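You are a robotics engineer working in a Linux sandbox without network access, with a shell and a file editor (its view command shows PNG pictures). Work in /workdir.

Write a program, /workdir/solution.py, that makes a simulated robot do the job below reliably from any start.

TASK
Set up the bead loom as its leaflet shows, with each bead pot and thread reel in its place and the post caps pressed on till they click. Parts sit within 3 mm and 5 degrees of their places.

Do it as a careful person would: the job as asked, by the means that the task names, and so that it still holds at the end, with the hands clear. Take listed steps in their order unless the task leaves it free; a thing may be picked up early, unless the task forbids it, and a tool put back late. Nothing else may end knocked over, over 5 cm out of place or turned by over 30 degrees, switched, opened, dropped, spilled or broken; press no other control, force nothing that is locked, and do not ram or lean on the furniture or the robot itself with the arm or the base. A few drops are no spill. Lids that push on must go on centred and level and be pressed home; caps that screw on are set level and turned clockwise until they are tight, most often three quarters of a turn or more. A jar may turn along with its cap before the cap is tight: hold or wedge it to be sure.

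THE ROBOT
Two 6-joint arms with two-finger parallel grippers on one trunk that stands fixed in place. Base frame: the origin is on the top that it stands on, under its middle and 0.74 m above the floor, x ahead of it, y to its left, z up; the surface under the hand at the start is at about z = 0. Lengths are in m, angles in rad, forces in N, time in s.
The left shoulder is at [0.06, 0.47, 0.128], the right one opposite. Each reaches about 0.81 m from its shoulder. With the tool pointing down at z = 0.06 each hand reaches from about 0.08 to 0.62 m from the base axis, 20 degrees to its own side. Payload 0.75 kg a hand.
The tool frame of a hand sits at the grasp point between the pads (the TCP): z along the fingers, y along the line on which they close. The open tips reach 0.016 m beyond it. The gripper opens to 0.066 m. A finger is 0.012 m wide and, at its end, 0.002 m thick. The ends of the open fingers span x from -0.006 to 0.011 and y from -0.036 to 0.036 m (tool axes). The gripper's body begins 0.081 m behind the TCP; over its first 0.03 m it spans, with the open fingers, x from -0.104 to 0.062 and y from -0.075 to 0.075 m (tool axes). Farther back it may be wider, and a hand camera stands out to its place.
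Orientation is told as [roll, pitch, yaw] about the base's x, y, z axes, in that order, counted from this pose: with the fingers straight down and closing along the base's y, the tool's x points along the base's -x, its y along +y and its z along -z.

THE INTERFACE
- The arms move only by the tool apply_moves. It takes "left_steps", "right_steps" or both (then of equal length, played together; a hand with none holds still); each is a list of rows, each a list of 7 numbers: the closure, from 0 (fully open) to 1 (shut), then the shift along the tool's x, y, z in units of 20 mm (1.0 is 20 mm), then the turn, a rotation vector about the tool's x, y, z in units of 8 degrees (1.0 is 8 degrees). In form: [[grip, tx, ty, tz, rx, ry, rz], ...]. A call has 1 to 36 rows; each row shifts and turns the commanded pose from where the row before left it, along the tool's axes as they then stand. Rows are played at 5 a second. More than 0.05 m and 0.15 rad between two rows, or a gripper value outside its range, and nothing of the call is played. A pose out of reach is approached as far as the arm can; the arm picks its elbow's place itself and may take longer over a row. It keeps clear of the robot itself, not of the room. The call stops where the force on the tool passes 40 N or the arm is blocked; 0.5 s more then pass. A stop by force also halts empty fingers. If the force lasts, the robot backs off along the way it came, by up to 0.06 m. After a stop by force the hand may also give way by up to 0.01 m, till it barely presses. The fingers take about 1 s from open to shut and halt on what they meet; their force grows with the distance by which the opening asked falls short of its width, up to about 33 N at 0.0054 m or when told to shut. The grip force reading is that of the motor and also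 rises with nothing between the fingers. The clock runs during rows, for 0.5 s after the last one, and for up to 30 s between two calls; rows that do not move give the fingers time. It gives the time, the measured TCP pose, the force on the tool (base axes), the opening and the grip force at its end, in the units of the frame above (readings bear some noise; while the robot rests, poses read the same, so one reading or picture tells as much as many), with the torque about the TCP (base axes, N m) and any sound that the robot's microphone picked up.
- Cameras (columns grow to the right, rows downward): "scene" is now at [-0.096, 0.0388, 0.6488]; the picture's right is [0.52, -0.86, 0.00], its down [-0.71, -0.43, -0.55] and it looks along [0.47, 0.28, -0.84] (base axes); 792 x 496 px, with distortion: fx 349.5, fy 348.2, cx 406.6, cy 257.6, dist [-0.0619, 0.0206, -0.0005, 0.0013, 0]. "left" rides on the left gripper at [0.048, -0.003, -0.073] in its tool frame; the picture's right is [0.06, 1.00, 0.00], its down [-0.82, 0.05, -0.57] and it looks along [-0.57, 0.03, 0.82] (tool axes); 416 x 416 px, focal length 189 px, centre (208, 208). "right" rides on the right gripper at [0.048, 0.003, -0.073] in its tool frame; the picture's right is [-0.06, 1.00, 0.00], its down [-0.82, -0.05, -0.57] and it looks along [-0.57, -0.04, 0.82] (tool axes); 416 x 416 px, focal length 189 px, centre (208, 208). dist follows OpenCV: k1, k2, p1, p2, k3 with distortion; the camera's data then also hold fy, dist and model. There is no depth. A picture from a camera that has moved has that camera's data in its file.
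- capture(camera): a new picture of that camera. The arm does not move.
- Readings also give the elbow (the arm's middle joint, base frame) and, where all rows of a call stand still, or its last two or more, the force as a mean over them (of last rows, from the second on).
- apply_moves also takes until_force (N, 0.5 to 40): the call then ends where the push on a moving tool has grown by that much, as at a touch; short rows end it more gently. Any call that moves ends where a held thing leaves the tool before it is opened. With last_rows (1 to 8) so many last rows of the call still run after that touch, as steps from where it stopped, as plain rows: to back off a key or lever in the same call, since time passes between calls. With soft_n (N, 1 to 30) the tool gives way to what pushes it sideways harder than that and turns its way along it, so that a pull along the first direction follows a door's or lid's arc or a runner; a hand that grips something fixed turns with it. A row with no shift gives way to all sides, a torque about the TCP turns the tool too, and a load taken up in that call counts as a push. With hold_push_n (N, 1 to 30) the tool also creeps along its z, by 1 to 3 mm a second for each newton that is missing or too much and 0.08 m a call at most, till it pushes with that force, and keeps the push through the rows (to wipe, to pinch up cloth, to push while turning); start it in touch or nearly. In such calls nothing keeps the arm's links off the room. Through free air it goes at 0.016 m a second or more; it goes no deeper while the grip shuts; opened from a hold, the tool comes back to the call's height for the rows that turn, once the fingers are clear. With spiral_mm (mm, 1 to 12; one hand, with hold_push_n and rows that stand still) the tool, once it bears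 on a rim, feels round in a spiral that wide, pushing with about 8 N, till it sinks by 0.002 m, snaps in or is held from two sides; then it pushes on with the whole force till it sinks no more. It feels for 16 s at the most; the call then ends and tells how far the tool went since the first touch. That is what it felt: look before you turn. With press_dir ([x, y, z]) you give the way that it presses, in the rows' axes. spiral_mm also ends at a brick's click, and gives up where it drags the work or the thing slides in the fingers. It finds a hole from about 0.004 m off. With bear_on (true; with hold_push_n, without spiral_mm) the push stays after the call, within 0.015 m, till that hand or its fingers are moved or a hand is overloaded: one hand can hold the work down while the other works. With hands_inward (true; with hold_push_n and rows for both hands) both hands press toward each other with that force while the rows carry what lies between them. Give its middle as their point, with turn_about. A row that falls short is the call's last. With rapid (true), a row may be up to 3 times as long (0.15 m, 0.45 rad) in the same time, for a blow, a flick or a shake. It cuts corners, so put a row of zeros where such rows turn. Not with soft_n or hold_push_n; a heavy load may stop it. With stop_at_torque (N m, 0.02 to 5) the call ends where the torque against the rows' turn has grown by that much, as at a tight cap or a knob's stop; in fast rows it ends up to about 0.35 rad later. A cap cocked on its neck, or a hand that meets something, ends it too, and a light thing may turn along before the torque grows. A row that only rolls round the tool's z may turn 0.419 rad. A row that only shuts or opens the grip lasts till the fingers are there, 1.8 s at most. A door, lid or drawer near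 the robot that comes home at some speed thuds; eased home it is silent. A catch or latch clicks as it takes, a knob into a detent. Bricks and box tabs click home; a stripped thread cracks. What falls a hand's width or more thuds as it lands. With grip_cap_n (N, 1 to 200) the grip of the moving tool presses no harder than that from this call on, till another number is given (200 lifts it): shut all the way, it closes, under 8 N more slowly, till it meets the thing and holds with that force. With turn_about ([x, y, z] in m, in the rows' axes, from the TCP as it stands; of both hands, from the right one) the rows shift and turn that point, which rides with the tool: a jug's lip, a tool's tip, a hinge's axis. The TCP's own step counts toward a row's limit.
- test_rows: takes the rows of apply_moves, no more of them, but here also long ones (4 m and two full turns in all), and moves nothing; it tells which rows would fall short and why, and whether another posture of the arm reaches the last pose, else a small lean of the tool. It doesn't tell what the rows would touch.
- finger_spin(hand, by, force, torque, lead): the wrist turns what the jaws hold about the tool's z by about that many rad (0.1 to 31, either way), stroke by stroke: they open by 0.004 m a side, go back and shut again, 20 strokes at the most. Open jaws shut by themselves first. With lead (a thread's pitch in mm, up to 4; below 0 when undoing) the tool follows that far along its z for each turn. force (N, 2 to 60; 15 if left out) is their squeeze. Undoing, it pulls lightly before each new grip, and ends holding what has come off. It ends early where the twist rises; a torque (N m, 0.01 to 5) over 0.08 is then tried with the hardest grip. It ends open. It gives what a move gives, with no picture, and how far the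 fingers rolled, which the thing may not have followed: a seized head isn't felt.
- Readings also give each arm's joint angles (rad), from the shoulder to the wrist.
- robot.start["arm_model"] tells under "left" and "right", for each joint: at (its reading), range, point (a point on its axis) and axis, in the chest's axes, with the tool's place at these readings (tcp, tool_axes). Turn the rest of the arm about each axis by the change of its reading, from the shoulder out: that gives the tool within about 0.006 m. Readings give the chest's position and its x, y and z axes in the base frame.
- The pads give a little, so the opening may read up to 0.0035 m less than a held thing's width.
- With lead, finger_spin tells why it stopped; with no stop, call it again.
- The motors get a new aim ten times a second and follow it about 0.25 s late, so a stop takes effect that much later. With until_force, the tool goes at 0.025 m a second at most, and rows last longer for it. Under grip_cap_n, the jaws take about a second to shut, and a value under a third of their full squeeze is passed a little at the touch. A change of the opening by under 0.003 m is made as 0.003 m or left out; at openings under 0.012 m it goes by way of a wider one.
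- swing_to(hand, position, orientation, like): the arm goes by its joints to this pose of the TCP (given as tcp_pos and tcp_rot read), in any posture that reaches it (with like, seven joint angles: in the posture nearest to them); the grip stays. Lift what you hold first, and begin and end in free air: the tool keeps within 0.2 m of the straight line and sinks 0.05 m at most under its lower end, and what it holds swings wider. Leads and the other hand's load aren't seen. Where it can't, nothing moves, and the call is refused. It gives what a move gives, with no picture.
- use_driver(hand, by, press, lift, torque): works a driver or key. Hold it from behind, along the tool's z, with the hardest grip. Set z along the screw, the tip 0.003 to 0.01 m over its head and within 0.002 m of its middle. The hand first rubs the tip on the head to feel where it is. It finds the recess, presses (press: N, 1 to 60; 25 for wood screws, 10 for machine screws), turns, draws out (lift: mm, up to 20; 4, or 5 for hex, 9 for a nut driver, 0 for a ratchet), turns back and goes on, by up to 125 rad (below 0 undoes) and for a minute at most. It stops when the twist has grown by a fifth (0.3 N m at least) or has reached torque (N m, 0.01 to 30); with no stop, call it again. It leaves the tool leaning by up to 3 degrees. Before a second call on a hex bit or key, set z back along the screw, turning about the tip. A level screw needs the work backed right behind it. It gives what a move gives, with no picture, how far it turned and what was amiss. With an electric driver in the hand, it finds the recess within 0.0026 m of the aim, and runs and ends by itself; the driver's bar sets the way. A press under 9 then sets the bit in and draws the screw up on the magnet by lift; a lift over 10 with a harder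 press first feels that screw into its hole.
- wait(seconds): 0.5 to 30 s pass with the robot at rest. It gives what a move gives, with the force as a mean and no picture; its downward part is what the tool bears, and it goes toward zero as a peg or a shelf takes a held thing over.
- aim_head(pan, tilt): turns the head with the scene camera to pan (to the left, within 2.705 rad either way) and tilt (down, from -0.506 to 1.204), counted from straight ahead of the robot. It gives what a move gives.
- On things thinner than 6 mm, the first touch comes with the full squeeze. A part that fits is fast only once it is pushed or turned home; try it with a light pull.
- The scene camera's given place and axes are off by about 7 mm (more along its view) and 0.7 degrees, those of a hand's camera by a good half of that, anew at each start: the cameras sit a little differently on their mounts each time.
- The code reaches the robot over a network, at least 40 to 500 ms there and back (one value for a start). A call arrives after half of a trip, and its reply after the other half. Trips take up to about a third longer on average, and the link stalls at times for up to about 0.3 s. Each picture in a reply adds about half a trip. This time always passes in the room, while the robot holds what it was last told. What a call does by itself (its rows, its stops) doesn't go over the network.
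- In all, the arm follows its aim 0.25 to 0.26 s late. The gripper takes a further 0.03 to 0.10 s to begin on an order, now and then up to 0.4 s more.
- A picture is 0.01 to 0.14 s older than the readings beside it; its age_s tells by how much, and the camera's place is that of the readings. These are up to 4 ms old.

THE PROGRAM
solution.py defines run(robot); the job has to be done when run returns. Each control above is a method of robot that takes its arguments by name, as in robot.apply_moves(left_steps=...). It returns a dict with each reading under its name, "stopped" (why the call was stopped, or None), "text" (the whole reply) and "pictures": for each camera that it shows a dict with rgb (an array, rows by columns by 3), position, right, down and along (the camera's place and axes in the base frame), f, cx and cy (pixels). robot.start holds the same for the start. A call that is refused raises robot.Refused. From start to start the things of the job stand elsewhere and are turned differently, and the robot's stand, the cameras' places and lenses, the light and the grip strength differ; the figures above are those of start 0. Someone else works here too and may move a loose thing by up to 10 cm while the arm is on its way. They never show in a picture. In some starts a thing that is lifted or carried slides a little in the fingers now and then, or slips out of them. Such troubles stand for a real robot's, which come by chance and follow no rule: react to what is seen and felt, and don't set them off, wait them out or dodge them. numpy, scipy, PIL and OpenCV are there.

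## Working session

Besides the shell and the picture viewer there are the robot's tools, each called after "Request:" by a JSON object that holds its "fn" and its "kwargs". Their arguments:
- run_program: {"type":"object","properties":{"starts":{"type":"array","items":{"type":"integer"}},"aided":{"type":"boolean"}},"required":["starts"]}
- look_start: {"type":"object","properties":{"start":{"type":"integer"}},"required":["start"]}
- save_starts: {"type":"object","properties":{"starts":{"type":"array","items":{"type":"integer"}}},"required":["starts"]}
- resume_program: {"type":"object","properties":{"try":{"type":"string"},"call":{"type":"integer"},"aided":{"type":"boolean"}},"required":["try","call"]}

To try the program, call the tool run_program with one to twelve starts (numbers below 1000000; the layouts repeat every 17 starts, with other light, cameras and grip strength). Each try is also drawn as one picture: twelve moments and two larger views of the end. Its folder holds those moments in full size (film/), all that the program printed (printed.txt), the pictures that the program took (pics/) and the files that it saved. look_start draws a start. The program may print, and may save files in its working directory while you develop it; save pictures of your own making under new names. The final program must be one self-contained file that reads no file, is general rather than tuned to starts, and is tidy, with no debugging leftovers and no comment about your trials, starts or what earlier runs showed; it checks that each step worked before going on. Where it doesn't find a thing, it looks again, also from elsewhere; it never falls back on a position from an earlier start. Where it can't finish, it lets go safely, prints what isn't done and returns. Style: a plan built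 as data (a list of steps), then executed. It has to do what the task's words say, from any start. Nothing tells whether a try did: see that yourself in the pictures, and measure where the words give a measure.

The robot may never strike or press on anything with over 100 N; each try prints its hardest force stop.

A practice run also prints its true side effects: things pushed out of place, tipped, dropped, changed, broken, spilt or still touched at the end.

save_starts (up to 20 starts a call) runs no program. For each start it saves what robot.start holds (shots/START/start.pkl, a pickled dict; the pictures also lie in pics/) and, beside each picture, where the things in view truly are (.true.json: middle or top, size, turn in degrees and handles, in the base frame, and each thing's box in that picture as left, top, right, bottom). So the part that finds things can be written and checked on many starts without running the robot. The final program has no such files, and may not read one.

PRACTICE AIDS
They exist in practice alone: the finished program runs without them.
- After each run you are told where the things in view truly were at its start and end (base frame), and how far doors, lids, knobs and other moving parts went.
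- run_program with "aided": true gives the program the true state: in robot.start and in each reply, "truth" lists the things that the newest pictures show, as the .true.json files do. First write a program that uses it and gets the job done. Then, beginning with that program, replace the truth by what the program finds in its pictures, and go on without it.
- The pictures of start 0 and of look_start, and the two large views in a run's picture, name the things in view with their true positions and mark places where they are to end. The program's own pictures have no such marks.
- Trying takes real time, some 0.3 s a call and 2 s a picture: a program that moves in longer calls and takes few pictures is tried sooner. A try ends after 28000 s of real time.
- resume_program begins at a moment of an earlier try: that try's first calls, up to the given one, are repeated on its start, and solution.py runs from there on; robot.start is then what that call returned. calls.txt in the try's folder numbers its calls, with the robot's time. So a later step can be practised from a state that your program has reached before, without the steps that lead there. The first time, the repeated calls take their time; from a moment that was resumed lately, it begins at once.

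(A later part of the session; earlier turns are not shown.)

View /workdir/tmp/m0.png

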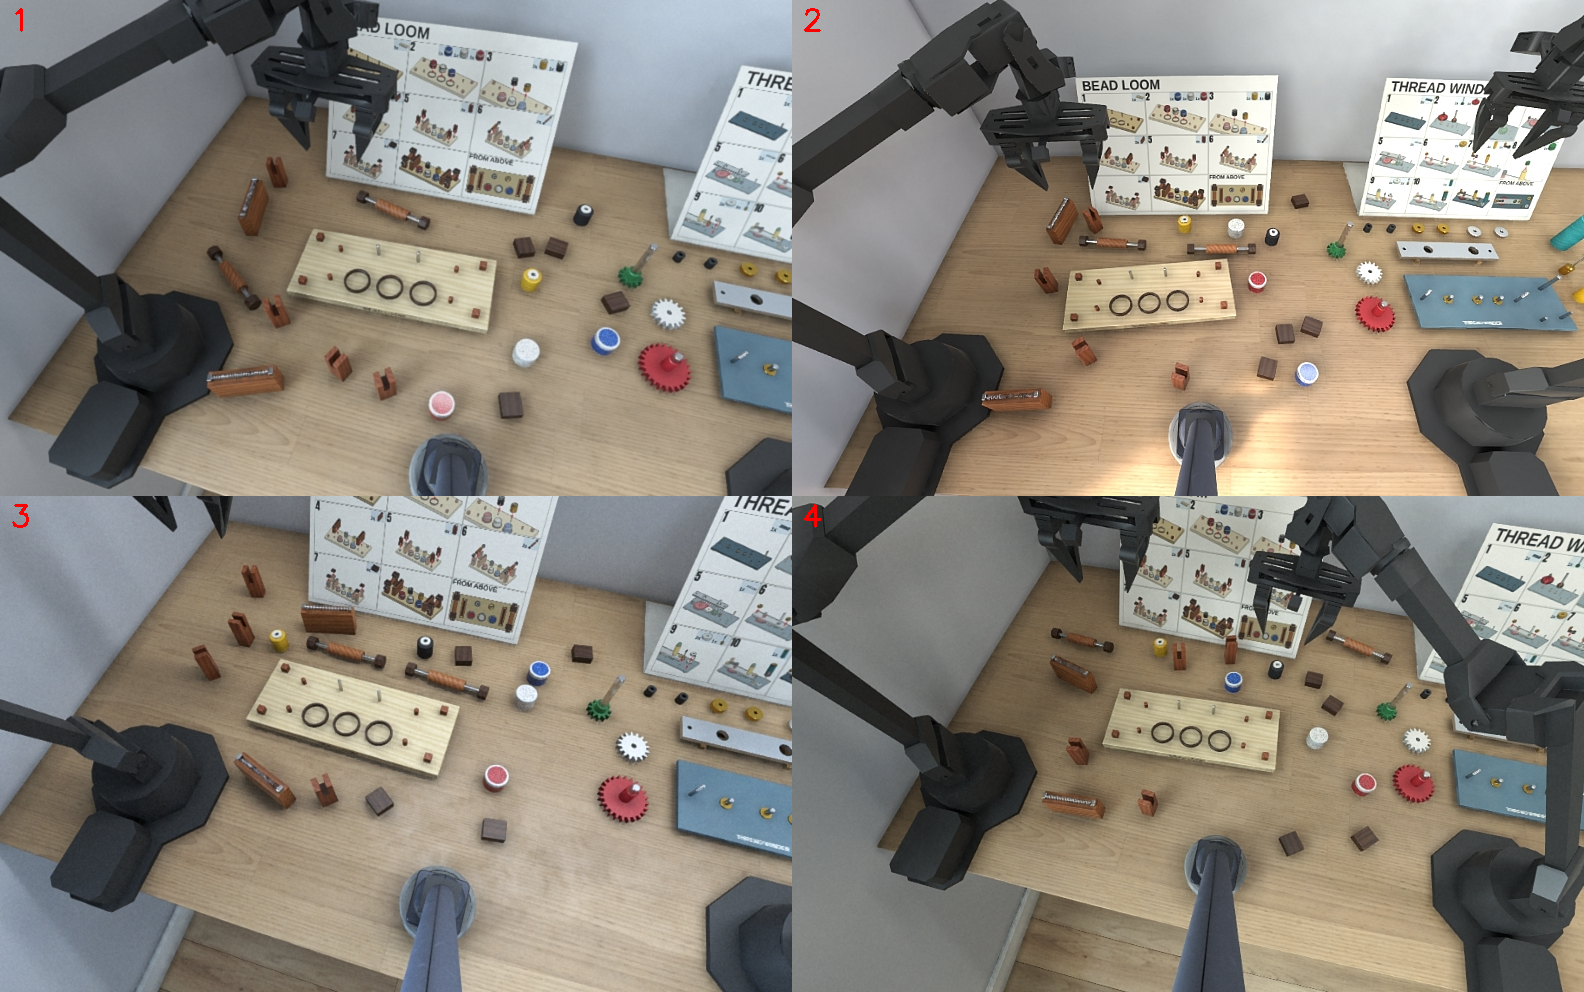

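View /workdir/tmp/m1.png

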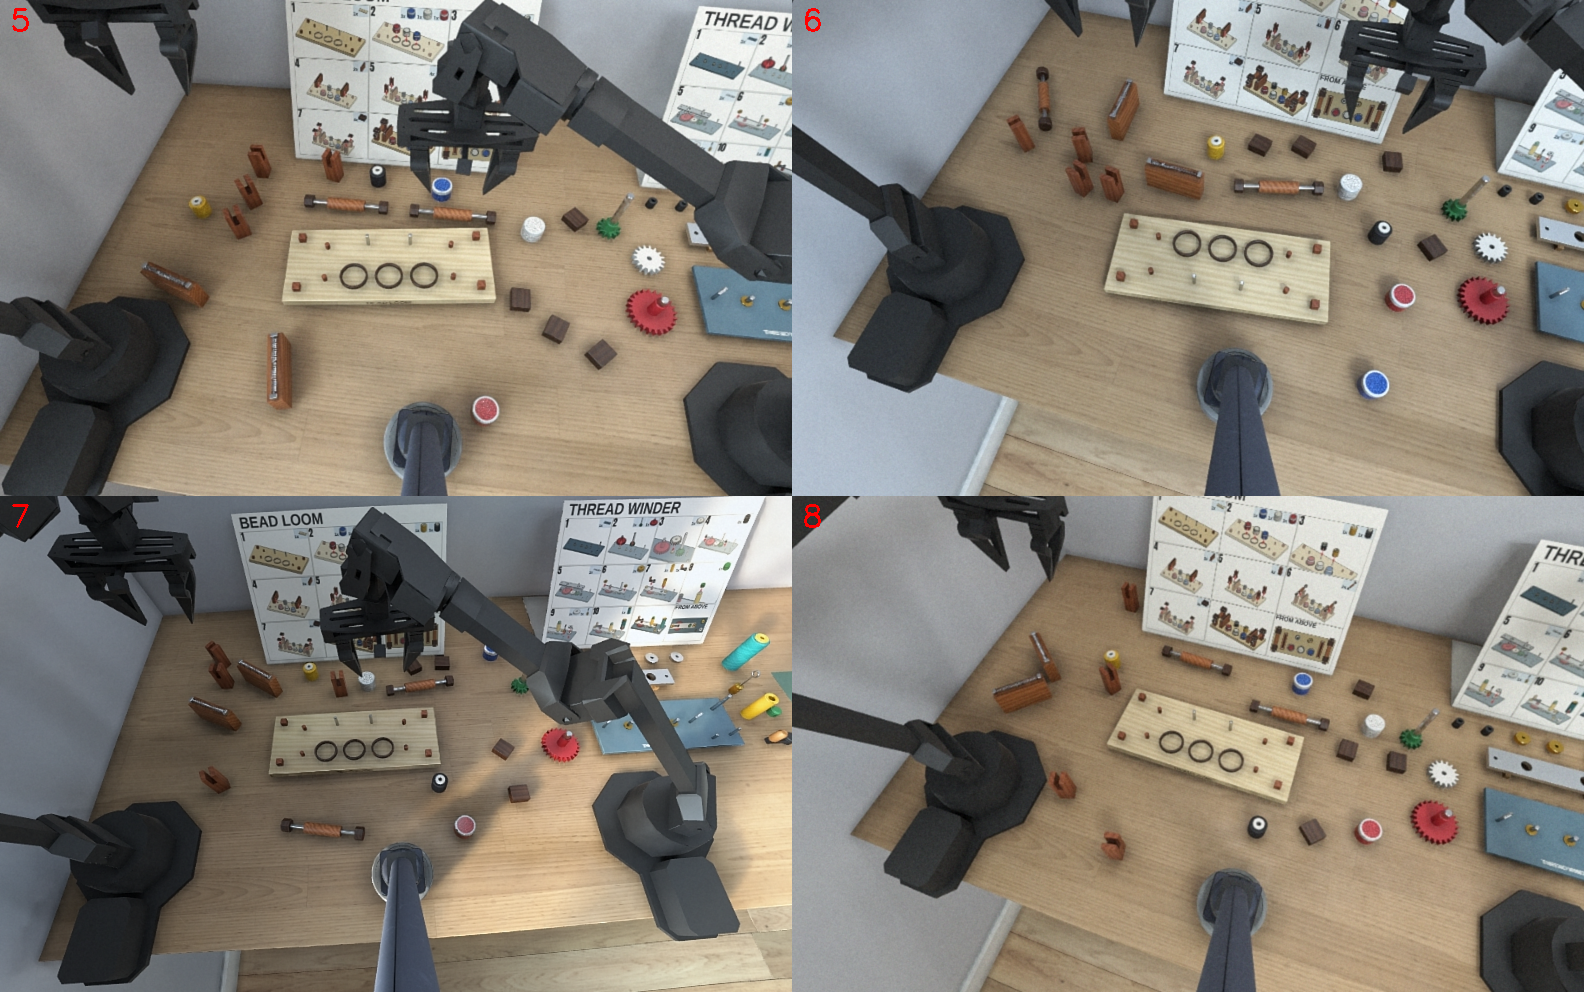

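View /workdir/tmp/m2.png

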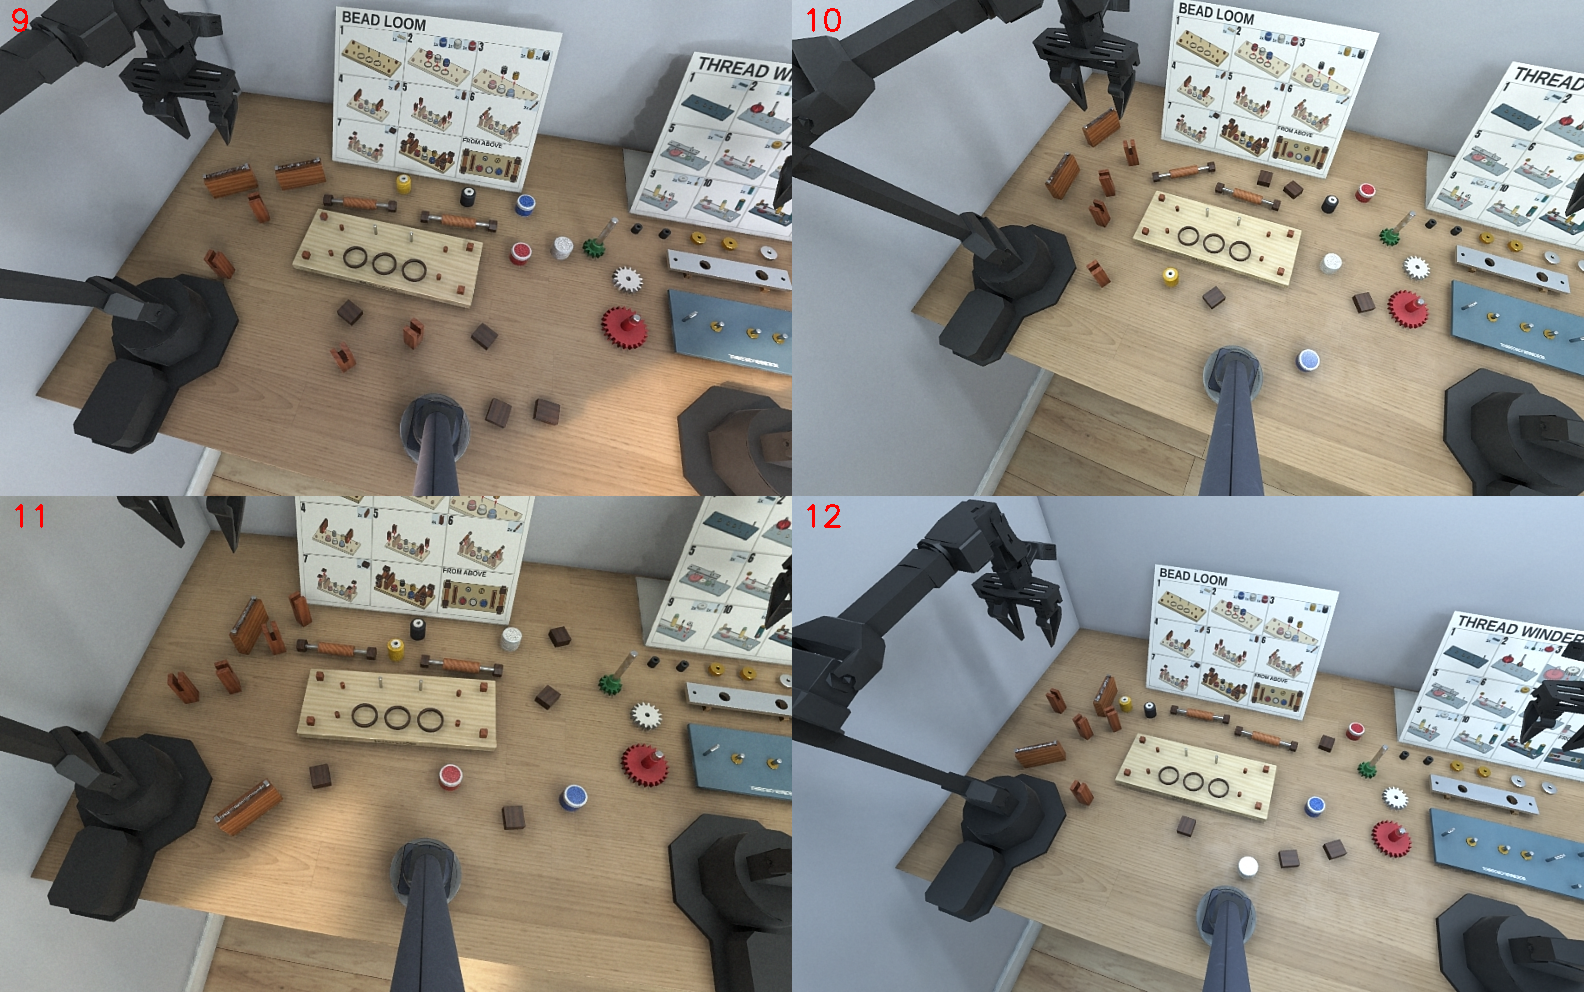

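View /workdir/tmp/m3.png

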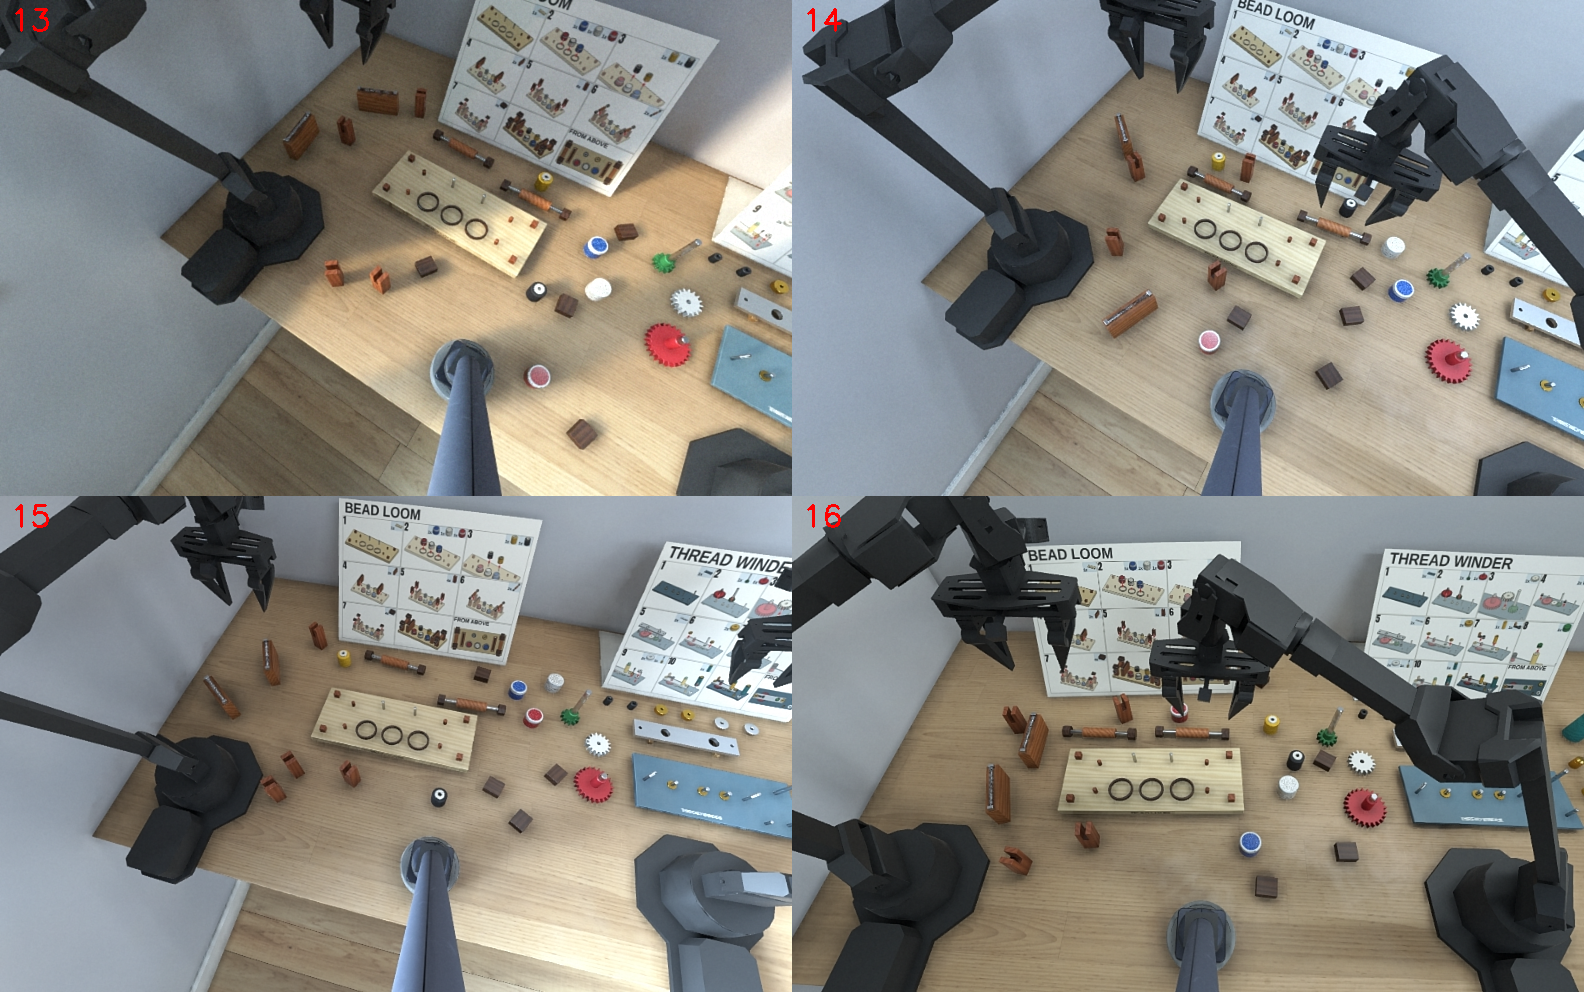

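Request:
{"fn": "look_start", "kwargs": {"start": 2}}

```text
clock: 0.0
left_tcp_pos: [0.2932, 0.1986, 0.2968]
left_tcp_rot: [0.009, 0.003, -0.003]
left_contact_force: [0.3, -0.1, 0.3]
left_torque: [0.01, 0.02, 0.0]
left_width: 0.0661
left_grip_force: 0.0
left_joint angles: [0.862, 0.028, 0.0, 1.306, -0.002, 1.817, 0.857]
left_elbow: [0.1042, 0.418, 0.4261]
right_tcp_pos: [0.3968, -0.4702, 0.2937]
right_tcp_rot: [0.0, 0.009, 0.0]
right_contact_force: [-0.6, 0.0, 0.2]
right_torque: [0.0, 0.05, -0.01]
right_width: 0.0661
right_grip_force: 0.1
right_joint angles: [0.0, -0.047, 0.0, 1.407, 0.0, 1.791, -0.002]
right_elbow: [0.105, -0.4699, 0.4309]
chest position: [-0.0, 0.0003, 0.1281]
chest axes: [[1.0, 0.0, 0.0], [0.0, 1.0, 0.0], [0.0, 0.0, 1.0]]
head pan, tilt: [0.052, 0.965]
pictures: runs/002_start2/pics/000_scene.png, runs/002_start2/pics/000_right.png, runs/002_start2/pics/000_left.png
```

View /workdir/runs/002_start2/pics/000_scene.png

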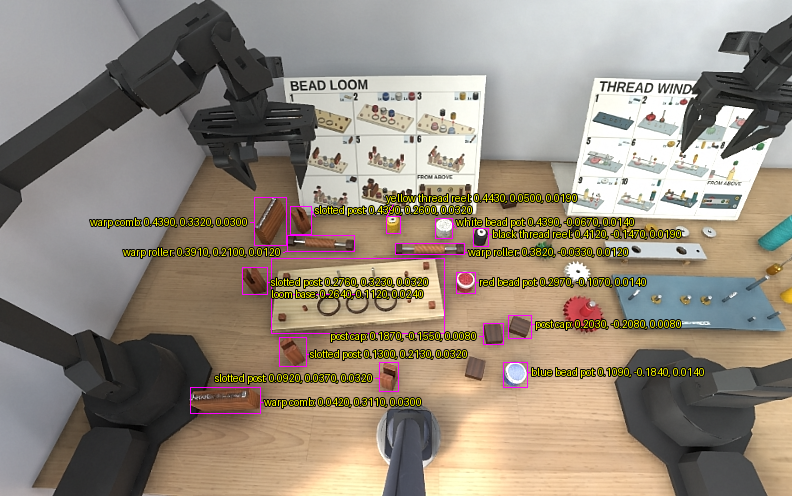

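```bash
cd /workdir; python3 -c "
import json,pickle
for i in range(17):
    s=pickle.load(open(f'shots/{i}/start.pkl','rb'))
    print(i, [(c,round(p['f'],1),p['cx'],p['cy'],p.get('dist')) for c,p in s['pictures'].items()])
"
python3 -c "
import json,pickle
import numpy as np
from collections import defaultdict
D=defaultdict(list)
for i in range(17):
    T={}
    for c in ['scene','left','right']:
        for t in json.load(open(f'shots/{i}/pics/000_{c}.true.json'))['things']:
            T[(t['name'],tuple(t['centre']))]=t
    for t in T.values(): D[t['name']].append(t)
for n,ts in D.items():
    c=np.array([t['centre'] for t in ts])
    print(n,len(ts),c.min(0),c.max(0),set(tuple(t['size']) for t in ts), set(t['tilt'] for t in ts), [k for k in ts[0] if k not in ('name','centre','size','yaw','tilt','foot_top_z','box')])
"; which gcc g++ cc; pip list 2>/dev/null
```

```text
0 [('scene', 349.5, 406.6, 257.6, array([-0.0619,  0.0206, -0.0005,  0.0013,  0.    ])), ('right', 189.1, 208.0, 208.0, None), ('left', 189.1, 208.0, 208.0, None)]
1 [('scene', 444.2, 406.6, 257.6, array([-0.0619,  0.0206, -0.0005,  0.0013,  0.    ])), ('right', 189.1, 208.0, 208.0, None), ('left', 189.1, 208.0, 208.0, None)]
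2 [('scene', 356.9, 406.6, 257.6, array([-0.0619,  0.0206, -0.0005,  0.0013,  0.    ])), ('right', 189.1, 208.0, 208.0, None), ('left', 189.1, 208.0, 208.0, None)]
3 [('scene', 433.9, 406.6, 257.6, array([-0.0619,  0.0206, -0.0005,  0.0013,  0.    ])), ('right', 189.1, 208.0, 208.0, None), ('left', 189.1, 208.0, 208.0, None)]
4 [('scene', 360.2, 406.6, 257.6, array([-0.0619,  0.0206, -0.0005,  0.0013,  0.    ])), ('right', 189.1, 208.0, 208.0, None), ('left', 189.1, 208.0, 208.0, None)]
5 [('scene', 439.1, 406.6, 257.6, array([-0.0619,  0.0206, -0.0005,  0.0013,  0.    ])), ('right', 189.1, 208.0, 208.0, None), ('left', 189.1, 208.0, 208.0, None)]
6 [('scene', 436.7, 406.6, 257.6, array([-0.0619,  0.0206, -0.0005,  0.0013,  0.    ])), ('right', 189.1, 208.0, 208.0, None), ('left', 189.1, 208.0, 208.0, None)]
7 [('scene', 348.8, 406.6, 257.6, array([-0.0619,  0.0206, -0.0005,  0.0013,  0.    ])), ('right', 189.1, 208.0, 208.0, None), ('left', 189.1, 208.0, 208.0, None)]
8 [('scene', 395.4, 406.6, 257.6, array([-0.0619,  0.0206, -0.0005,  0.0013,  0.    ])), ('right', 189.1, 208.0, 208.0, None), ('left', 189.1, 208.0, 208.0, None)]
9 [('scene', 391.3, 406.6, 257.6, array([-0.0619,  0.0206, -0.0005,  0.0013,  0.    ])), ('right', 189.1, 208.0, 208.0, None), ('left', 189.1, 208.0, 208.0, None)]
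10 [('scene', 335.7, 406.6, 257.6, array([-0.0619,  0.0206, -0.0005,  0.0013,  0.    ])), ('right', 189.1, 208.0, 208.0, None), ('left', 189.1, 208.0, 208.0, None)]
11 [('scene', 419.1, 406.6, 257.6, array([-0.0619,  0.0206, -0.0005,  0.0013,  0.    ])), ('right', 189.1, 208.0, 208.0, None), ('left', 189.1, 208.0, 208.0, None)]
12 [('scene', 334.9, 406.6, 257.6, array([-0.0619,  0.0206, -0.0005,  0.0013,  0.    ])), ('right', 189.1, 208.0, 208.0, None), ('left', 189.1, 208.0, 208.0, None)]
13 [('scene', 348.0, 406.6, 257.6, array([-0.0619,  0.0206, -0.0005,  0.0013,  0.    ])), ('right', 189.1, 208.0, 208.0, None), ('left', 189.1, 208.0, 208.0, None)]
14 [('scene', 371.0, 406.6, 257.6, array([-0.0619,  0.0206, -0.0005,  0.0013,  0.    ])), ('right', 189.1, 208.0, 208.0, None), ('left', 189.1, 208.0, 208.0, None)]
15 [('scene', 344.0, 406.6, 257.6, array([-0.0619,  0.0206, -0.0005,  0.0013,  0.    ])), ('right', 189.1, 208.0, 208.0, None), ('left', 189.1, 208.0, 208.0, None)]
16 [('scene', 387.4, 406.6, 257.6, array([-0.0619,  0.0206, -0.0005,  0.0013,  0.    ])), ('right', 189.1, 208.0, 208.0, None), ('left', 189.1, 208.0, 208.0, None)]
loom base 17 [0.169 0.065 0.024] [0.29  0.245 0.024] {(0.335, 0.135, 0.047)} {0} []
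slotted post 68 [0.025 0.037 0.032] [0.557 0.53  0.032] {(0.026, 0.022, 0.064)} {0} []
warp roller 34 [ 0.089 -0.226  0.012] [0.553 0.482 0.012] {(0.023, 0.15, 0.023)} {0} []
warp comb 34 [0.042 0.178 0.03 ] [0.468 0.546 0.03 ] {(0.022, 0.096, 0.06)} {0} []
red bead pot 17 [ 0.053 -0.241  0.014] [0.49  0.093 0.014] {(0.036, 0.036, 0.028)} {0} []
white bead pot 17 [ 0.098 -0.199  0.014] [0.471 0.241 0.014] {(0.036, 0.036, 0.028)} {0} []
blue bead pot 17 [ 0.058 -0.24   0.014] [0.489 0.037 0.014] {(0.036, 0.036, 0.028)} {0} []
black thread reel 17 [ 0.13  -0.167  0.019] [0.499 0.293 0.019] {(0.029, 0.029, 0.038)} {0} []
yellow thread reel 17 [ 0.142 -0.125  0.019] [0.527 0.433 0.019] {(0.029, 0.029, 0.038)} {0} []
post cap 34 [ 0.049 -0.248  0.008] [0.545 0.179 0.008] {(0.034, 0.03, 0.016)} {0} []which: no gcc in (/usr/local/sbin:/usr/local/bin:/usr/sbin:/usr/bin:/sbin:/bin)
which: no g++ in (/usr/local/sbin:/usr/local/bin:/usr/sbin:/usr/bin:/sbin:/bin)
which: no cc in (/usr/local/sbin:/usr/local/bin:/usr/sbin:/usr/bin:/sbin:/bin)
```

```bash
cd /workdir; cat > solution.py <<'EOF'
import time, os, sys, pickle
import numpy as np
from scipy.spatial.transform import Rotation as Rot
R0=np.diag([-1.,1,-1])
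def pose(r,h):
    return np.array(r[h+'_tcp_pos']), Rot.from_euler('xyz',r[h+'_tcp_rot']).as_matrix()@R0
def rows_to(p0,Ra,p1,Rb,g,step=0.03):
    rv=Rot.from_matrix(Ra.T@Rb).as_rotvec()
    n=int(max(1,np.ceil(np.linalg.norm(p1-p0)/step),np.ceil(np.linalg.norm(rv)/0.13)))
    rows=[];R=Ra
    for i in range(n):
        d=R.T@(p1-p0)/n
        rows.append([g,*(d/0.02),*(rv/n/np.radians(8))]); R=R@Rot.from_rotvec(rv/n).as_matrix()
    return [[float(x) for x in r] for r in rows]
def run(robot):
    print(os.getcwd(), os.listdir('.'), sys.version, os.cpu_count())
    print([a for a in dir(robot) if not a.startswith('_')])
    r=robot.start
    log=[r]
    def show(tag,r,t0):
        print(tag,'real %.1f'%(time.time()-t0),'clock',r['clock'],r['left_tcp_pos'],r['left_tcp_rot'],r['left_contact_force'],list(r.get('pictures',{})),r['stopped'])
        log.append(r)
    t0=time.time(); r=robot.apply_moves(left_steps=[[0,0,0,0,0,0,0]]); show('zero',r,t0); print(r['text']); print(r.keys())
    for k in range(2):
        t0=time.time(); r=robot.apply_moves(left_steps=[[0,0,0,0,0,0,0]]); show('zero',r,t0)
    for tgt,yaw in [((0.25,0.2,0.2),0),((0.25,0.2,0.1),0),((0.26,0.11,0.08),0),((0.26,0.11,0.08),-1.0)]:
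        p,R=pose(r,'left')
        t0=time.time(); r=robot.apply_moves(left_steps=rows_to(p,R,np.array(tgt),Rot.from_euler('z',yaw).as_matrix()@R0,0)); show(str(tgt),r,t0)
        t0=time.time(); r=robot.wait(seconds=1); show('wait',r,t0)
    for k in range(5):
        t0=time.time(); r=robot.apply_moves(left_steps=[[0,0.05,0,0,0,0,0]]); show('1mm',r,t0)
    for k in range(5):
        t0=time.time(); r=robot.apply_moves(left_steps=[[0,-0.05,0,0,0,0,0]]); show('-1mm',r,t0)
    t0=time.time(); c=robot.capture(camera='left'); print('cap',time.time()-t0,c.keys(),c['text']); log.append(c)
    t0=time.time(); c=robot.test_rows(left_steps=[[0,-20,0,0,0,0,0]]); print('test',time.time()-t0,c.keys(),c['text'])
    t0=time.time(); c=robot.aim_head(pan=0.2,tilt=0.7); print('head',time.time()-t0,c.keys(),c['text'],list(c['pictures'])); log.append(c)
    p,R=pose(r,'left')
    t0=time.time(); r=robot.swing_to(hand='left',position=[0.3,0.2,0.2],orientation=[0,0,0]); show('swing',r,t0); print(r['text'])
    t0=time.time(); a=np.random.rand(1000,1000); a@a; print('mm',time.time()-t0)
    pickle.dump(log,open('log.pkl','wb'))
EOF
```

```text
(no output)
```

Request:
{"fn": "run_program", "kwargs": {"starts": [2], "aided": true}}

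```text
start 2: the program ran to its end; ended at 35 s after 25 calls; force stops 0; side effects: none; picture: runs/003_start2/film.png
truly, at the start (base frame, m): loom base middle [0.264, 0.112, 0.024], turned -83.0 degrees; slotted post middle [0.276, 0.323, 0.032], turned -76.0 degrees; slotted post middle [0.13, 0.213, 0.032], turned -144.0 degrees; slotted post middle [0.439, 0.26, 0.032], turned -41.0 degrees; slotted post middle [0.092, 0.037, 0.032], turned -18.0 degrees; warp roller middle [0.391, 0.21, 0.012], turned -3.0 degrees; warp comb middle [0.439, 0.332, 0.03], turned -100.0 degrees; warp roller middle [0.382, -0.033, 0.012], turned 2.0 degrees; warp comb middle [0.042, 0.311, 0.03], turned -174.0 degrees; red bead pot middle [0.297, -0.107, 0.014], turned 33.0 degrees; white bead pot middle [0.439, -0.067, 0.014], turned 97.0 degrees; blue bead pot middle [0.109, -0.184, 0.014], turned -4.0 degrees; black thread reel middle [0.412, -0.147, 0.019], turned 46.0 degrees; yellow thread reel middle [0.443, 0.05, 0.019], turned 78.0 degrees; post cap middle [0.187, -0.155, 0.008], turned -175.0 degrees; post cap middle [0.203, -0.208, 0.008], turned 68.0 degrees
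truly, at the end (base frame, m): loom base middle [0.264, 0.112, 0.024], turned -83.0 degrees; slotted post middle [0.276, 0.323, 0.032], turned -76.0 degrees; slotted post middle [0.13, 0.213, 0.032], turned -144.0 degrees; slotted post middle [0.439, 0.26, 0.032], turned -41.0 degrees; slotted post middle [0.092, 0.037, 0.032], turned -18.0 degrees; warp roller middle [0.391, 0.21, 0.012], turned -3.0 degrees; warp comb middle [0.439, 0.332, 0.03], turned -100.0 degrees; warp roller middle [0.382, -0.033, 0.012], turned 2.0 degrees; warp comb middle [0.042, 0.311, 0.03], turned -174.0 degrees; red bead pot middle [0.297, -0.107, 0.014], turned 33.0 degrees; white bead pot middle [0.439, -0.067, 0.014], turned 97.0 degrees; blue bead pot middle [0.109, -0.184, 0.014], turned -4.0 degrees; black thread reel middle [0.412, -0.147, 0.019], turned 46.0 degrees; yellow thread reel middle [0.443, 0.05, 0.019], turned 78.0 degrees; post cap middle [0.187, -0.155, 0.008], turned -175.0 degrees; post cap middle [0.203, -0.208, 0.008], turned 68.0 degrees
3] [-0.002, 0.007, -0.993] [-3.5, 5.5, -1.7] [] None
-1mm real 1.2 clock 30.1 [0.2586, 0.1099, 0.0781] [-0.002, 0.004, -0.993] [-4.5, 7.7, -1.4] [] None
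cap 2.1619884967803955 dict_keys(['stopped', 'text', 'taken', 'truth', 'pictures']) taken
test 0.592125415802002 dict_keys(['stopped', 'text', 'left hand would fall short', 'truth', 'pictures']) left hand would fall short: row 1 (row 1: the arm is stretched; short by 0.229 m and 0.0 rad; no clear posture reaches the last pose from here)
head 1.0462477207183838 dict_keys(['stopped', 'text', 'clock', 'left_tcp_pos', 'left_tcp_rot', 'left_contact_force', 'left_torque', 'left_width', 'left_grip_force', 'left_joint angles', 'left_elbow', 'right_tcp_pos', 'right_tcp_rot', 'right_contact_force', 'right_torque', 'right_width', 'right_grip_force', 'right_joint angles', 'right_elbow', 'chest position', 'chest axes', 'head pan, tilt', 'truth', 'pictures']) clock: 32.8
left_tcp_pos: [0.2589, 0.1093, 0.0784]
left_tcp_rot: [-0.002, 0.002, -0.993]
left_contact_force: [-2.9, 5.2, -0.2]
left_torque: [-0.06, -0.02, -0.01]
left_width: 0.0661
left_grip_force: 0.0
left_joint angles: [1.065, 0.274, 0.0, 1.717, 0.002, 1.154, 0.07]
left_elbow: [0.127, 0.3491, 0.4009]
right_tcp_pos: [0.3968, -0.4704, 0.2933]
right_tcp_rot: [0.0, 0.009, 0.0]
right_contact_force: [0.2, -0.4, -0.1]
right_torque: [-0.01, -0.02, -0.01]
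right_width: 0.0661
right_grip_force: 0.1
right_joint angles: [-0.002, -0.049, 0.0, 1.41, 0.0, 1.789, -0.002]
right_elbow: [0.105, -0.4699, 0.4309]
chest position: [-0.0, 0.0003, 0.1281]
chest axes: [[1.0, 0.0, 0.0], [0.0, 1.0, 0.0], [0.0, 0.0, 1.0]]
head pan, tilt: [0.199, 0.7] []
swing real 1.7 clock 34.5 [0.2991, 0.1993, 0.1828] [0.037, 0.029, -0.009] [-1.3, 0.7, -4.6] [] None
clock: 34.5
left_tcp_pos: [0.2991, 0.1993, 0.1828]
left_tcp_rot: [0.037, 0.029, -0.009]
left_contact_force: [-1.3, 0.7, -4.6]
left_torque: [-0.12, -0.08, 0.01]
left_width: 0.0661
left_grip_force: 0.2
left_joint angles: [0.848, 0.047, 0.0, 1.665, -0.002, 1.477, 0.84]
left_elbow: [0.1091, 0.415, 0.4251]
right_tcp_pos: [0.3968, -0.4704, 0.2933]
right_tcp_rot: [0.0, 0.009, 0.0]
right_contact_force: [0.1, 0.0, -0.1]
right_torque: [0.01, 0.02, -0.03]
right_width: 0.0661
right_grip_force: 0.0
right_joint angles: [-0.002, -0.049, 0.0, 1.41, 0.0, 1.789, -0.002]
right_elbow: [0.105, -0.4699, 0.4309]
chest position: [-0.0, 0.0003, 0.1281]
chest axes: [[1.0, 0.0, 0.0], [0.0, 1.0, 0.0], [0.0, 0.0, 1.0]]
head pan, tilt: [0.199, 0.698]
mm 0.055066823959350586
```

```bash
cd /workdir; ls -R runs/003_start2 | head -40; head -60 runs/003_start2/printed.txt | cut -c1-260; cat runs/003_start2/calls.txt | cut -c1-200
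```

```text
runs/003_start2:
calls.txt
film
film.png
log.pkl
pics
printed.txt
solution.py

runs/003_start2/film:
00_0s.png
01_7s.png
02_7s.png
03_12s.png
04_12s.png
05_19s.png
06_19s.png
07_24s.png
08_24s.png
09_30s.png
10_30s.png
11_35s.png

runs/003_start2/pics:
000_left.json
000_left.png
000_right.json
000_right.png
000_scene.json
000_scene.png
027_left.json
027_left.png
/workdir/runs/003_start2 ['.link', 'solution.py', 'printed.txt', 'pics'] 3.13.15 (main, Aug  5 2026, 12:25:43) [GCC 15.3.0] 2
['Refused', 'start']
zero real 1.1 clock 0.9 [0.293, 0.1984, 0.2967] [0.007, 0.005, -0.003] [1.0, -1.7, 2.1] [] None
clock: 0.9
left_tcp_pos: [0.293, 0.1984, 0.2967]
left_tcp_rot: [0.007, 0.005, -0.003]
left_contact_force: [1.0, -1.7, 2.1]
left_mean force: [0.77, -1.08, 1.67]
left_torque: [0.13, 0.02, 0.03]
left_width: 0.0661
left_grip_force: 0.1
left_joint angles: [0.862, 0.028, 0.0, 1.306, 0.0, 1.817, 0.857]
left_elbow: [0.1042, 0.418, 0.4261]
right_tcp_pos: [0.3968, -0.4702, 0.2937]
right_tcp_rot: [0.0, 0.009, 0.0]
right_contact_force: [1.4, -0.6, 1.2]
right_mean force: [1.22, 0.23, 1.35]
right_torque: [0.01, 0.11, 0.0]
right_width: 0.0661
right_grip_force: 0.1
right_joint angles: [0.0, -0.047, 0.0, 1.407, 0.0, 1.791, -0.002]
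right_elbow: [0.105, -0.4699, 0.4309]
left joints allow a turn about the tool's z of: [3.84, -2.094]
chest position: [-0.0, 0.0003, 0.1281]
chest axes: [[1.0, 0.0, 0.0], [0.0, 1.0, 0.0], [0.0, 0.0, 1.0]]
head pan, tilt: [0.052, 0.965]
dict_keys(['stopped', 'text', 'clock', 'left_tcp_pos', 'left_tcp_rot', 'left_contact_force', 'left_mean force', 'left_torque', 'left_width', 'left_grip_force', 'left_joint angles', 'left_elbow', 'right_tcp_pos', 'right_tcp_rot', 'right_contact_force', 'right_m
zero real 1.0 clock 2.1 [0.293, 0.1984, 0.2967] [0.007, 0.005, -0.003] [0.6, -1.3, 1.4] [] None
zero real 1.3 clock 3.2 [0.293, 0.1984, 0.2966] [0.007, 0.005, -0.003] [0.4, -1.1, 1.8] [] None
(0.25, 0.2, 0.2) real 1.9 clock 4.9 [0.2538, 0.1982, 0.1966] [0.012, 0.007, -0.002] [5.3, -6.5, 1.8] [] None
wait real 1.7 clock 6.8 [0.2531, 0.1984, 0.1958] [0.012, 0.007, -0.002] [4.7, -5.2, 1.8] [] None
(0.25, 0.2, 0.1) real 3.0 clock 8.5 [0.251, 0.1987, 0.1122] [-0.018, -0.016, -0.002] [1.3, -0.6, 3.6] [] None
wait real 2.0 clock 10.4 [0.2508, 0.199, 0.1109] [-0.016, -0.014, -0.003] [1.2, -1.2, 3.7] [] None
(0.26, 0.11, 0.08) real 2.3 clock 12.3 [0.2575, 0.1155, 0.0751] [0.003, 0.0, 0.0] [-4.3, 8.5, -1.4] [] None
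wait real 3.0 clock 14.2 [0.2578, 0.1141, 0.0753] [0.002, -0.002, 0.0] [-2.7, 7.3, -1.4] [] None
(0.26, 0.11, 0.08) real 3.4 clock 16.7 [0.2583, 0.1107, 0.0781] [-0.002, 0.007, -0.991] [-2.7, 3.3, -0.2] [] None
wait real 2.2 clock 18.6 [0.2585, 0.1104, 0.0783] [-0.002, 0.005, -0.993] [-2.7, 3.7, -0.5] [] None
1mm real 1.8 clock 19.8 [0.2586, 0.1102, 0.0784] [-0.002, 0.005, -0.993] [-2.6, 4.8, -0.1] [] None
1mm real 0.9 clock 21.0 [0.2591, 0.1096, 0.0785] [-0.002, 0.003, -0.993] [0.9, -0.8, 1.2] [] None
1mm real 1.3 clock 22.1 [0.259, 0.1097, 0.0783] [-0.002, 0.003, -0.993] [1.1, -2.4, 1.4] [] None
1mm real 1.2 clock 23.2 [0.2589, 0.1099, 0.0781] [-0.002, 0.003, -0.993] [2.0, -4.0, 0.6] [] None
1mm real 1.3 clock 24.4 [0.2579, 0.111, 0.0772] [-0.002, 0.007, -0.993] [1.6, -5.0, 1.9] [] None
-1mm real 1.9 clock 25.5 [0.2578, 0.1111, 0.0771] [-0.002, 0.007, -0.993] [0.5, -1.3, 1.5] [] None
-1mm real 0.8 clock 26.6 [0.2578, 0.1112, 0.077] [-0.002, 0.007, -0.993] [-0.2, 1.8, -0.5] [] None
-1mm real 0.9 clock 27.7 [0.2579, 0.1111, 0.0771] [-0.002, 0.007, -0.993] [-2.2, 2.9, -0.6] [] None
-1mm real 1.1 clock 28.9 [0.2579, 0.111, 0.0773] [-0.002, 0.007, -0.993] [-3.5, 5.5, -1.7] [] None
-1mm real 1.2 clock 30.1 [0.2586, 0.1099, 0.0781] [-0.002, 0.004, -0.993] [-4.5, 7.7, -1.4] [] None
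cap 2.1619884967803955 dict_keys(['stopped', 'text', 'taken', 'truth', 'pictures']) taken
test 0.592125415802002 dict_keys(['stopped', 'text', 'left hand would fall short', 'truth', 'pictures']) left hand would fall short: row 1 (row 1: the arm is stretched; short by 0.229 m and 0.0 rad; no clear posture reaches the last pose from here)
head 1.0462477207183838 dict_keys(['stopped', 'text', 'clock', 'left_tcp_pos', 'left_tcp_rot', 'left_contact_force', 'left_torque', 'left_width', 'left_grip_force', 'left_joint angles', 'left_elbow', 'right_tcp_pos', 'right_tcp_rot', 'right_contact_force', 'ri
left_tcp_pos: [0.2589, 0.1093, 0.0784]
left_tcp_rot: [-0.002, 0.002, -0.993]
left_contact_force: [-2.9, 5.2, -0.2]
left_torque: [-0.06, -0.02, -0.01]
left_width: 0.0661
left_grip_force: 0.0
left_joint angles: [1.065, 0.274, 0.0, 1.717, 0.002, 1.154, 0.07]
left_elbow: [0.127, 0.3491, 0.4009]
right_tcp_pos: [0.3968, -0.4704, 0.2933]
right_tcp_rot: [0.0, 0.009, 0.0]
1 0.9 s apply_moves
2 2.1 s apply_moves
3 3.2 s apply_moves
4 4.9 s apply_moves
5 6.8 s wait
6 8.5 s apply_moves
7 10.4 s wait
8 12.3 s apply_moves
9 14.2 s wait
10 16.7 s apply_moves
11 18.6 s wait
12 19.8 s apply_moves
13 21.0 s apply_moves
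14 22.1 s apply_moves
15 23.2 s apply_moves
16 24.4 s apply_moves
17 25.5 s apply_moves
18 26.6 s apply_moves
19 27.7 s apply_moves
20 28.9 s apply_moves
21 30.1 s apply_moves
22 30.6 s capture
23 31.2 s test_rows
24 32.8 s aim_head
25 34.5 s swing_to
```

View /workdir/runs/003_start2/film.png

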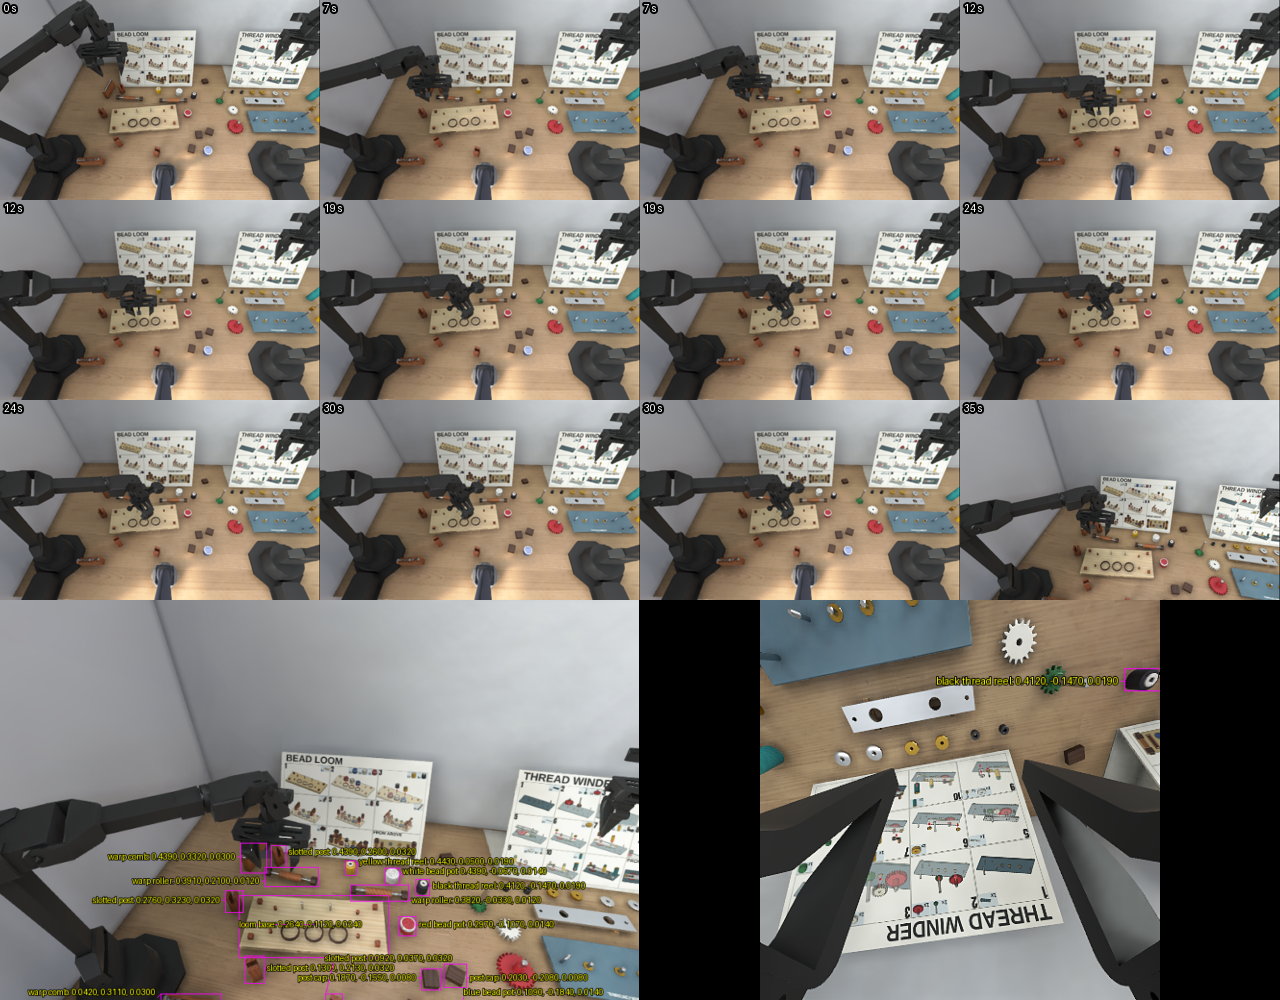

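```bash
cd /workdir; python3 -c "
import cv2,pickle
im=cv2.imread('runs/003_start2/pics/027_left.png')
cv2.imwrite('tmp/a.png',cv2.resize(im,None,fx=2.2,fy=2.2,interpolation=cv2.INTER_CUBIC))
L=pickle.load(open('runs/003_start2/log.pkl','rb'))
for r in L:
    if 'taken' in r: print(r['truth'])
print(L[5]['truth'] if 'truth' in L[5] else None)
print(type(L[5]['pictures']))
" | cut -c1-1500; ls -la runs/003_start2/
```

```text
[{'name': 'loom base', 'centre': [0.264, 0.112, 0.024], 'size': [0.335, 0.135, 0.047], 'yaw': -83.0, 'tilt': 0, 'foot_top_z': [0.0, 0.047]}, {'name': 'slotted post', 'centre': [0.276, 0.323, 0.032], 'size': [0.026, 0.022, 0.064], 'yaw': -76.0, 'tilt': 0, 'foot_top_z': [0.0, 0.064]}, {'name': 'slotted post', 'centre': [0.13, 0.213, 0.032], 'size': [0.026, 0.022, 0.064], 'yaw': -144.0, 'tilt': 0, 'foot_top_z': [0.0, 0.064]}, {'name': 'slotted post', 'centre': [0.439, 0.26, 0.032], 'size': [0.026, 0.022, 0.064], 'yaw': -41.0, 'tilt': 0, 'foot_top_z': [0.0, 0.064]}, {'name': 'slotted post', 'centre': [0.092, 0.037, 0.032], 'size': [0.026, 0.022, 0.064], 'yaw': -18.0, 'tilt': 0, 'foot_top_z': [0.0, 0.064]}, {'name': 'warp roller', 'centre': [0.391, 0.21, 0.012], 'size': [0.023, 0.15, 0.023], 'yaw': -3.0, 'tilt': 0, 'foot_top_z': [0.0, 0.023]}, {'name': 'warp comb', 'centre': [0.439, 0.332, 0.03], 'size': [0.022, 0.096, 0.06], 'yaw': -100.0, 'tilt': 0, 'foot_top_z': [0.0, 0.06]}, {'name': 'warp roller', 'centre': [0.382, -0.033, 0.012], 'size': [0.023, 0.15, 0.023], 'yaw': 2.0, 'tilt': 0, 'foot_top_z': [0.0, 0.023]}, {'name': 'warp comb', 'centre': [0.042, 0.311, 0.03], 'size': [0.022, 0.096, 0.06], 'yaw': -174.0, 'tilt': 0, 'foot_top_z': [0.0, 0.06]}, {'name': 'red bead pot', 'centre': [0.297, -0.107, 0.014], 'size': [0.036, 0.036, 0.028], 'yaw': 33.0, 'tilt':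 0, 'foot_top_z': [0.0, 0.028]}, {'name': 'white bead pot', 'centre': [0.439, -0.067, 0.014], 'size': [0.036, 0.036, 0.028]
[{'name': 'loom base', 'centre': [0.264, 0.112, 0.024], 'size': [0.335, 0.135, 0.047], 'yaw': -83.0, 'tilt': 0, 'foot_top_z': [0.0, 0.047]}, {'name': 'slotted post', 'centre': [0.276, 0.323, 0.032], 'size': [0.026, 0.022, 0.064], 'yaw': -76.0, 'tilt': 0, 'foot_top_z': [0.0, 0.064]}, {'name': 'slotted post', 'centre': [0.13, 0.213, 0.032], 'size': [0.026, 0.022, 0.064], 'yaw': -144.0, 'tilt': 0, 'foot_top_z': [0.0, 0.064]}, {'name': 'slotted post', 'centre': [0.439, 0.26, 0.032], 'size': [0.026, 0.022, 0.064], 'yaw': -41.0, 'tilt': 0, 'foot_top_z': [0.0, 0.064]}, {'name': 'slotted post', 'centre': [0.092, 0.037, 0.032], 'size': [0.026, 0.022, 0.064], 'yaw': -18.0, 'tilt': 0, 'foot_top_z': [0.0, 0.064]}, {'name': 'warp roller', 'centre': [0.391, 0.21, 0.012], 'size': [0.023, 0.15, 0.023], 'yaw': -3.0, 'tilt': 0, 'foot_top_z': [0.0, 0.023]}, {'name': 'warp comb', 'centre': [0.439, 0.332, 0.03], 'size': [0.022, 0.096, 0.06], 'yaw': -100.0, 'tilt': 0, 'foot_top_z': [0.0, 0.06]}, {'name': 'warp roller', 'centre': [0.382, -0.033, 0.012], 'size': [0.023, 0.15, 0.023], 'yaw': 2.0, 'tilt': 0, 'foot_top_z': [0.0, 0.023]}, {'name': 'warp comb', 'centre': [0.042, 0.311, 0.03], 'size': [0.022, 0.096, 0.06], 'yaw': -174.0, 'tilt': 0, 'foot_top_z': [0.0, 0.06]}, {'name': 'red bead pot', 'centre': [0.297, -0.107, 0.014], 'size': [0.036, 0.036, 0.028], 'yaw': 33.0, 'tilt': 0, 'foot_top_z': [0.0, 0.028]}, {'name': 'white bead pot', 'centre': [0.439, -0.067, 0.014], 'size': [0.036, 0.036, 0.028]
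<class 'dict'>
total 3980
drwxr-xr-x 4 agent agent    4096 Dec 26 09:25 .
drwxr-xr-x 4 agent agent    4096 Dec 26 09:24 ..
-rw-r--r-- 1 agent agent     495 Jan  1  1970 calls.txt
drwxr-xr-x 2 agent agent    4096 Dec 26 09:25 film
-rw-r--r-- 1 agent agent 1196425 Jan  1  1970 film.png
-rw-r--r-- 1 agent agent 2842480 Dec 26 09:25 log.pkl
drwxr-xr-x 2 agent agent    4096 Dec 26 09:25 pics
-rw-r--r-- 1 agent agent    5941 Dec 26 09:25 printed.txt
-rw-r--r-- 1 agent agent    2466 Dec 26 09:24 solution.py
```

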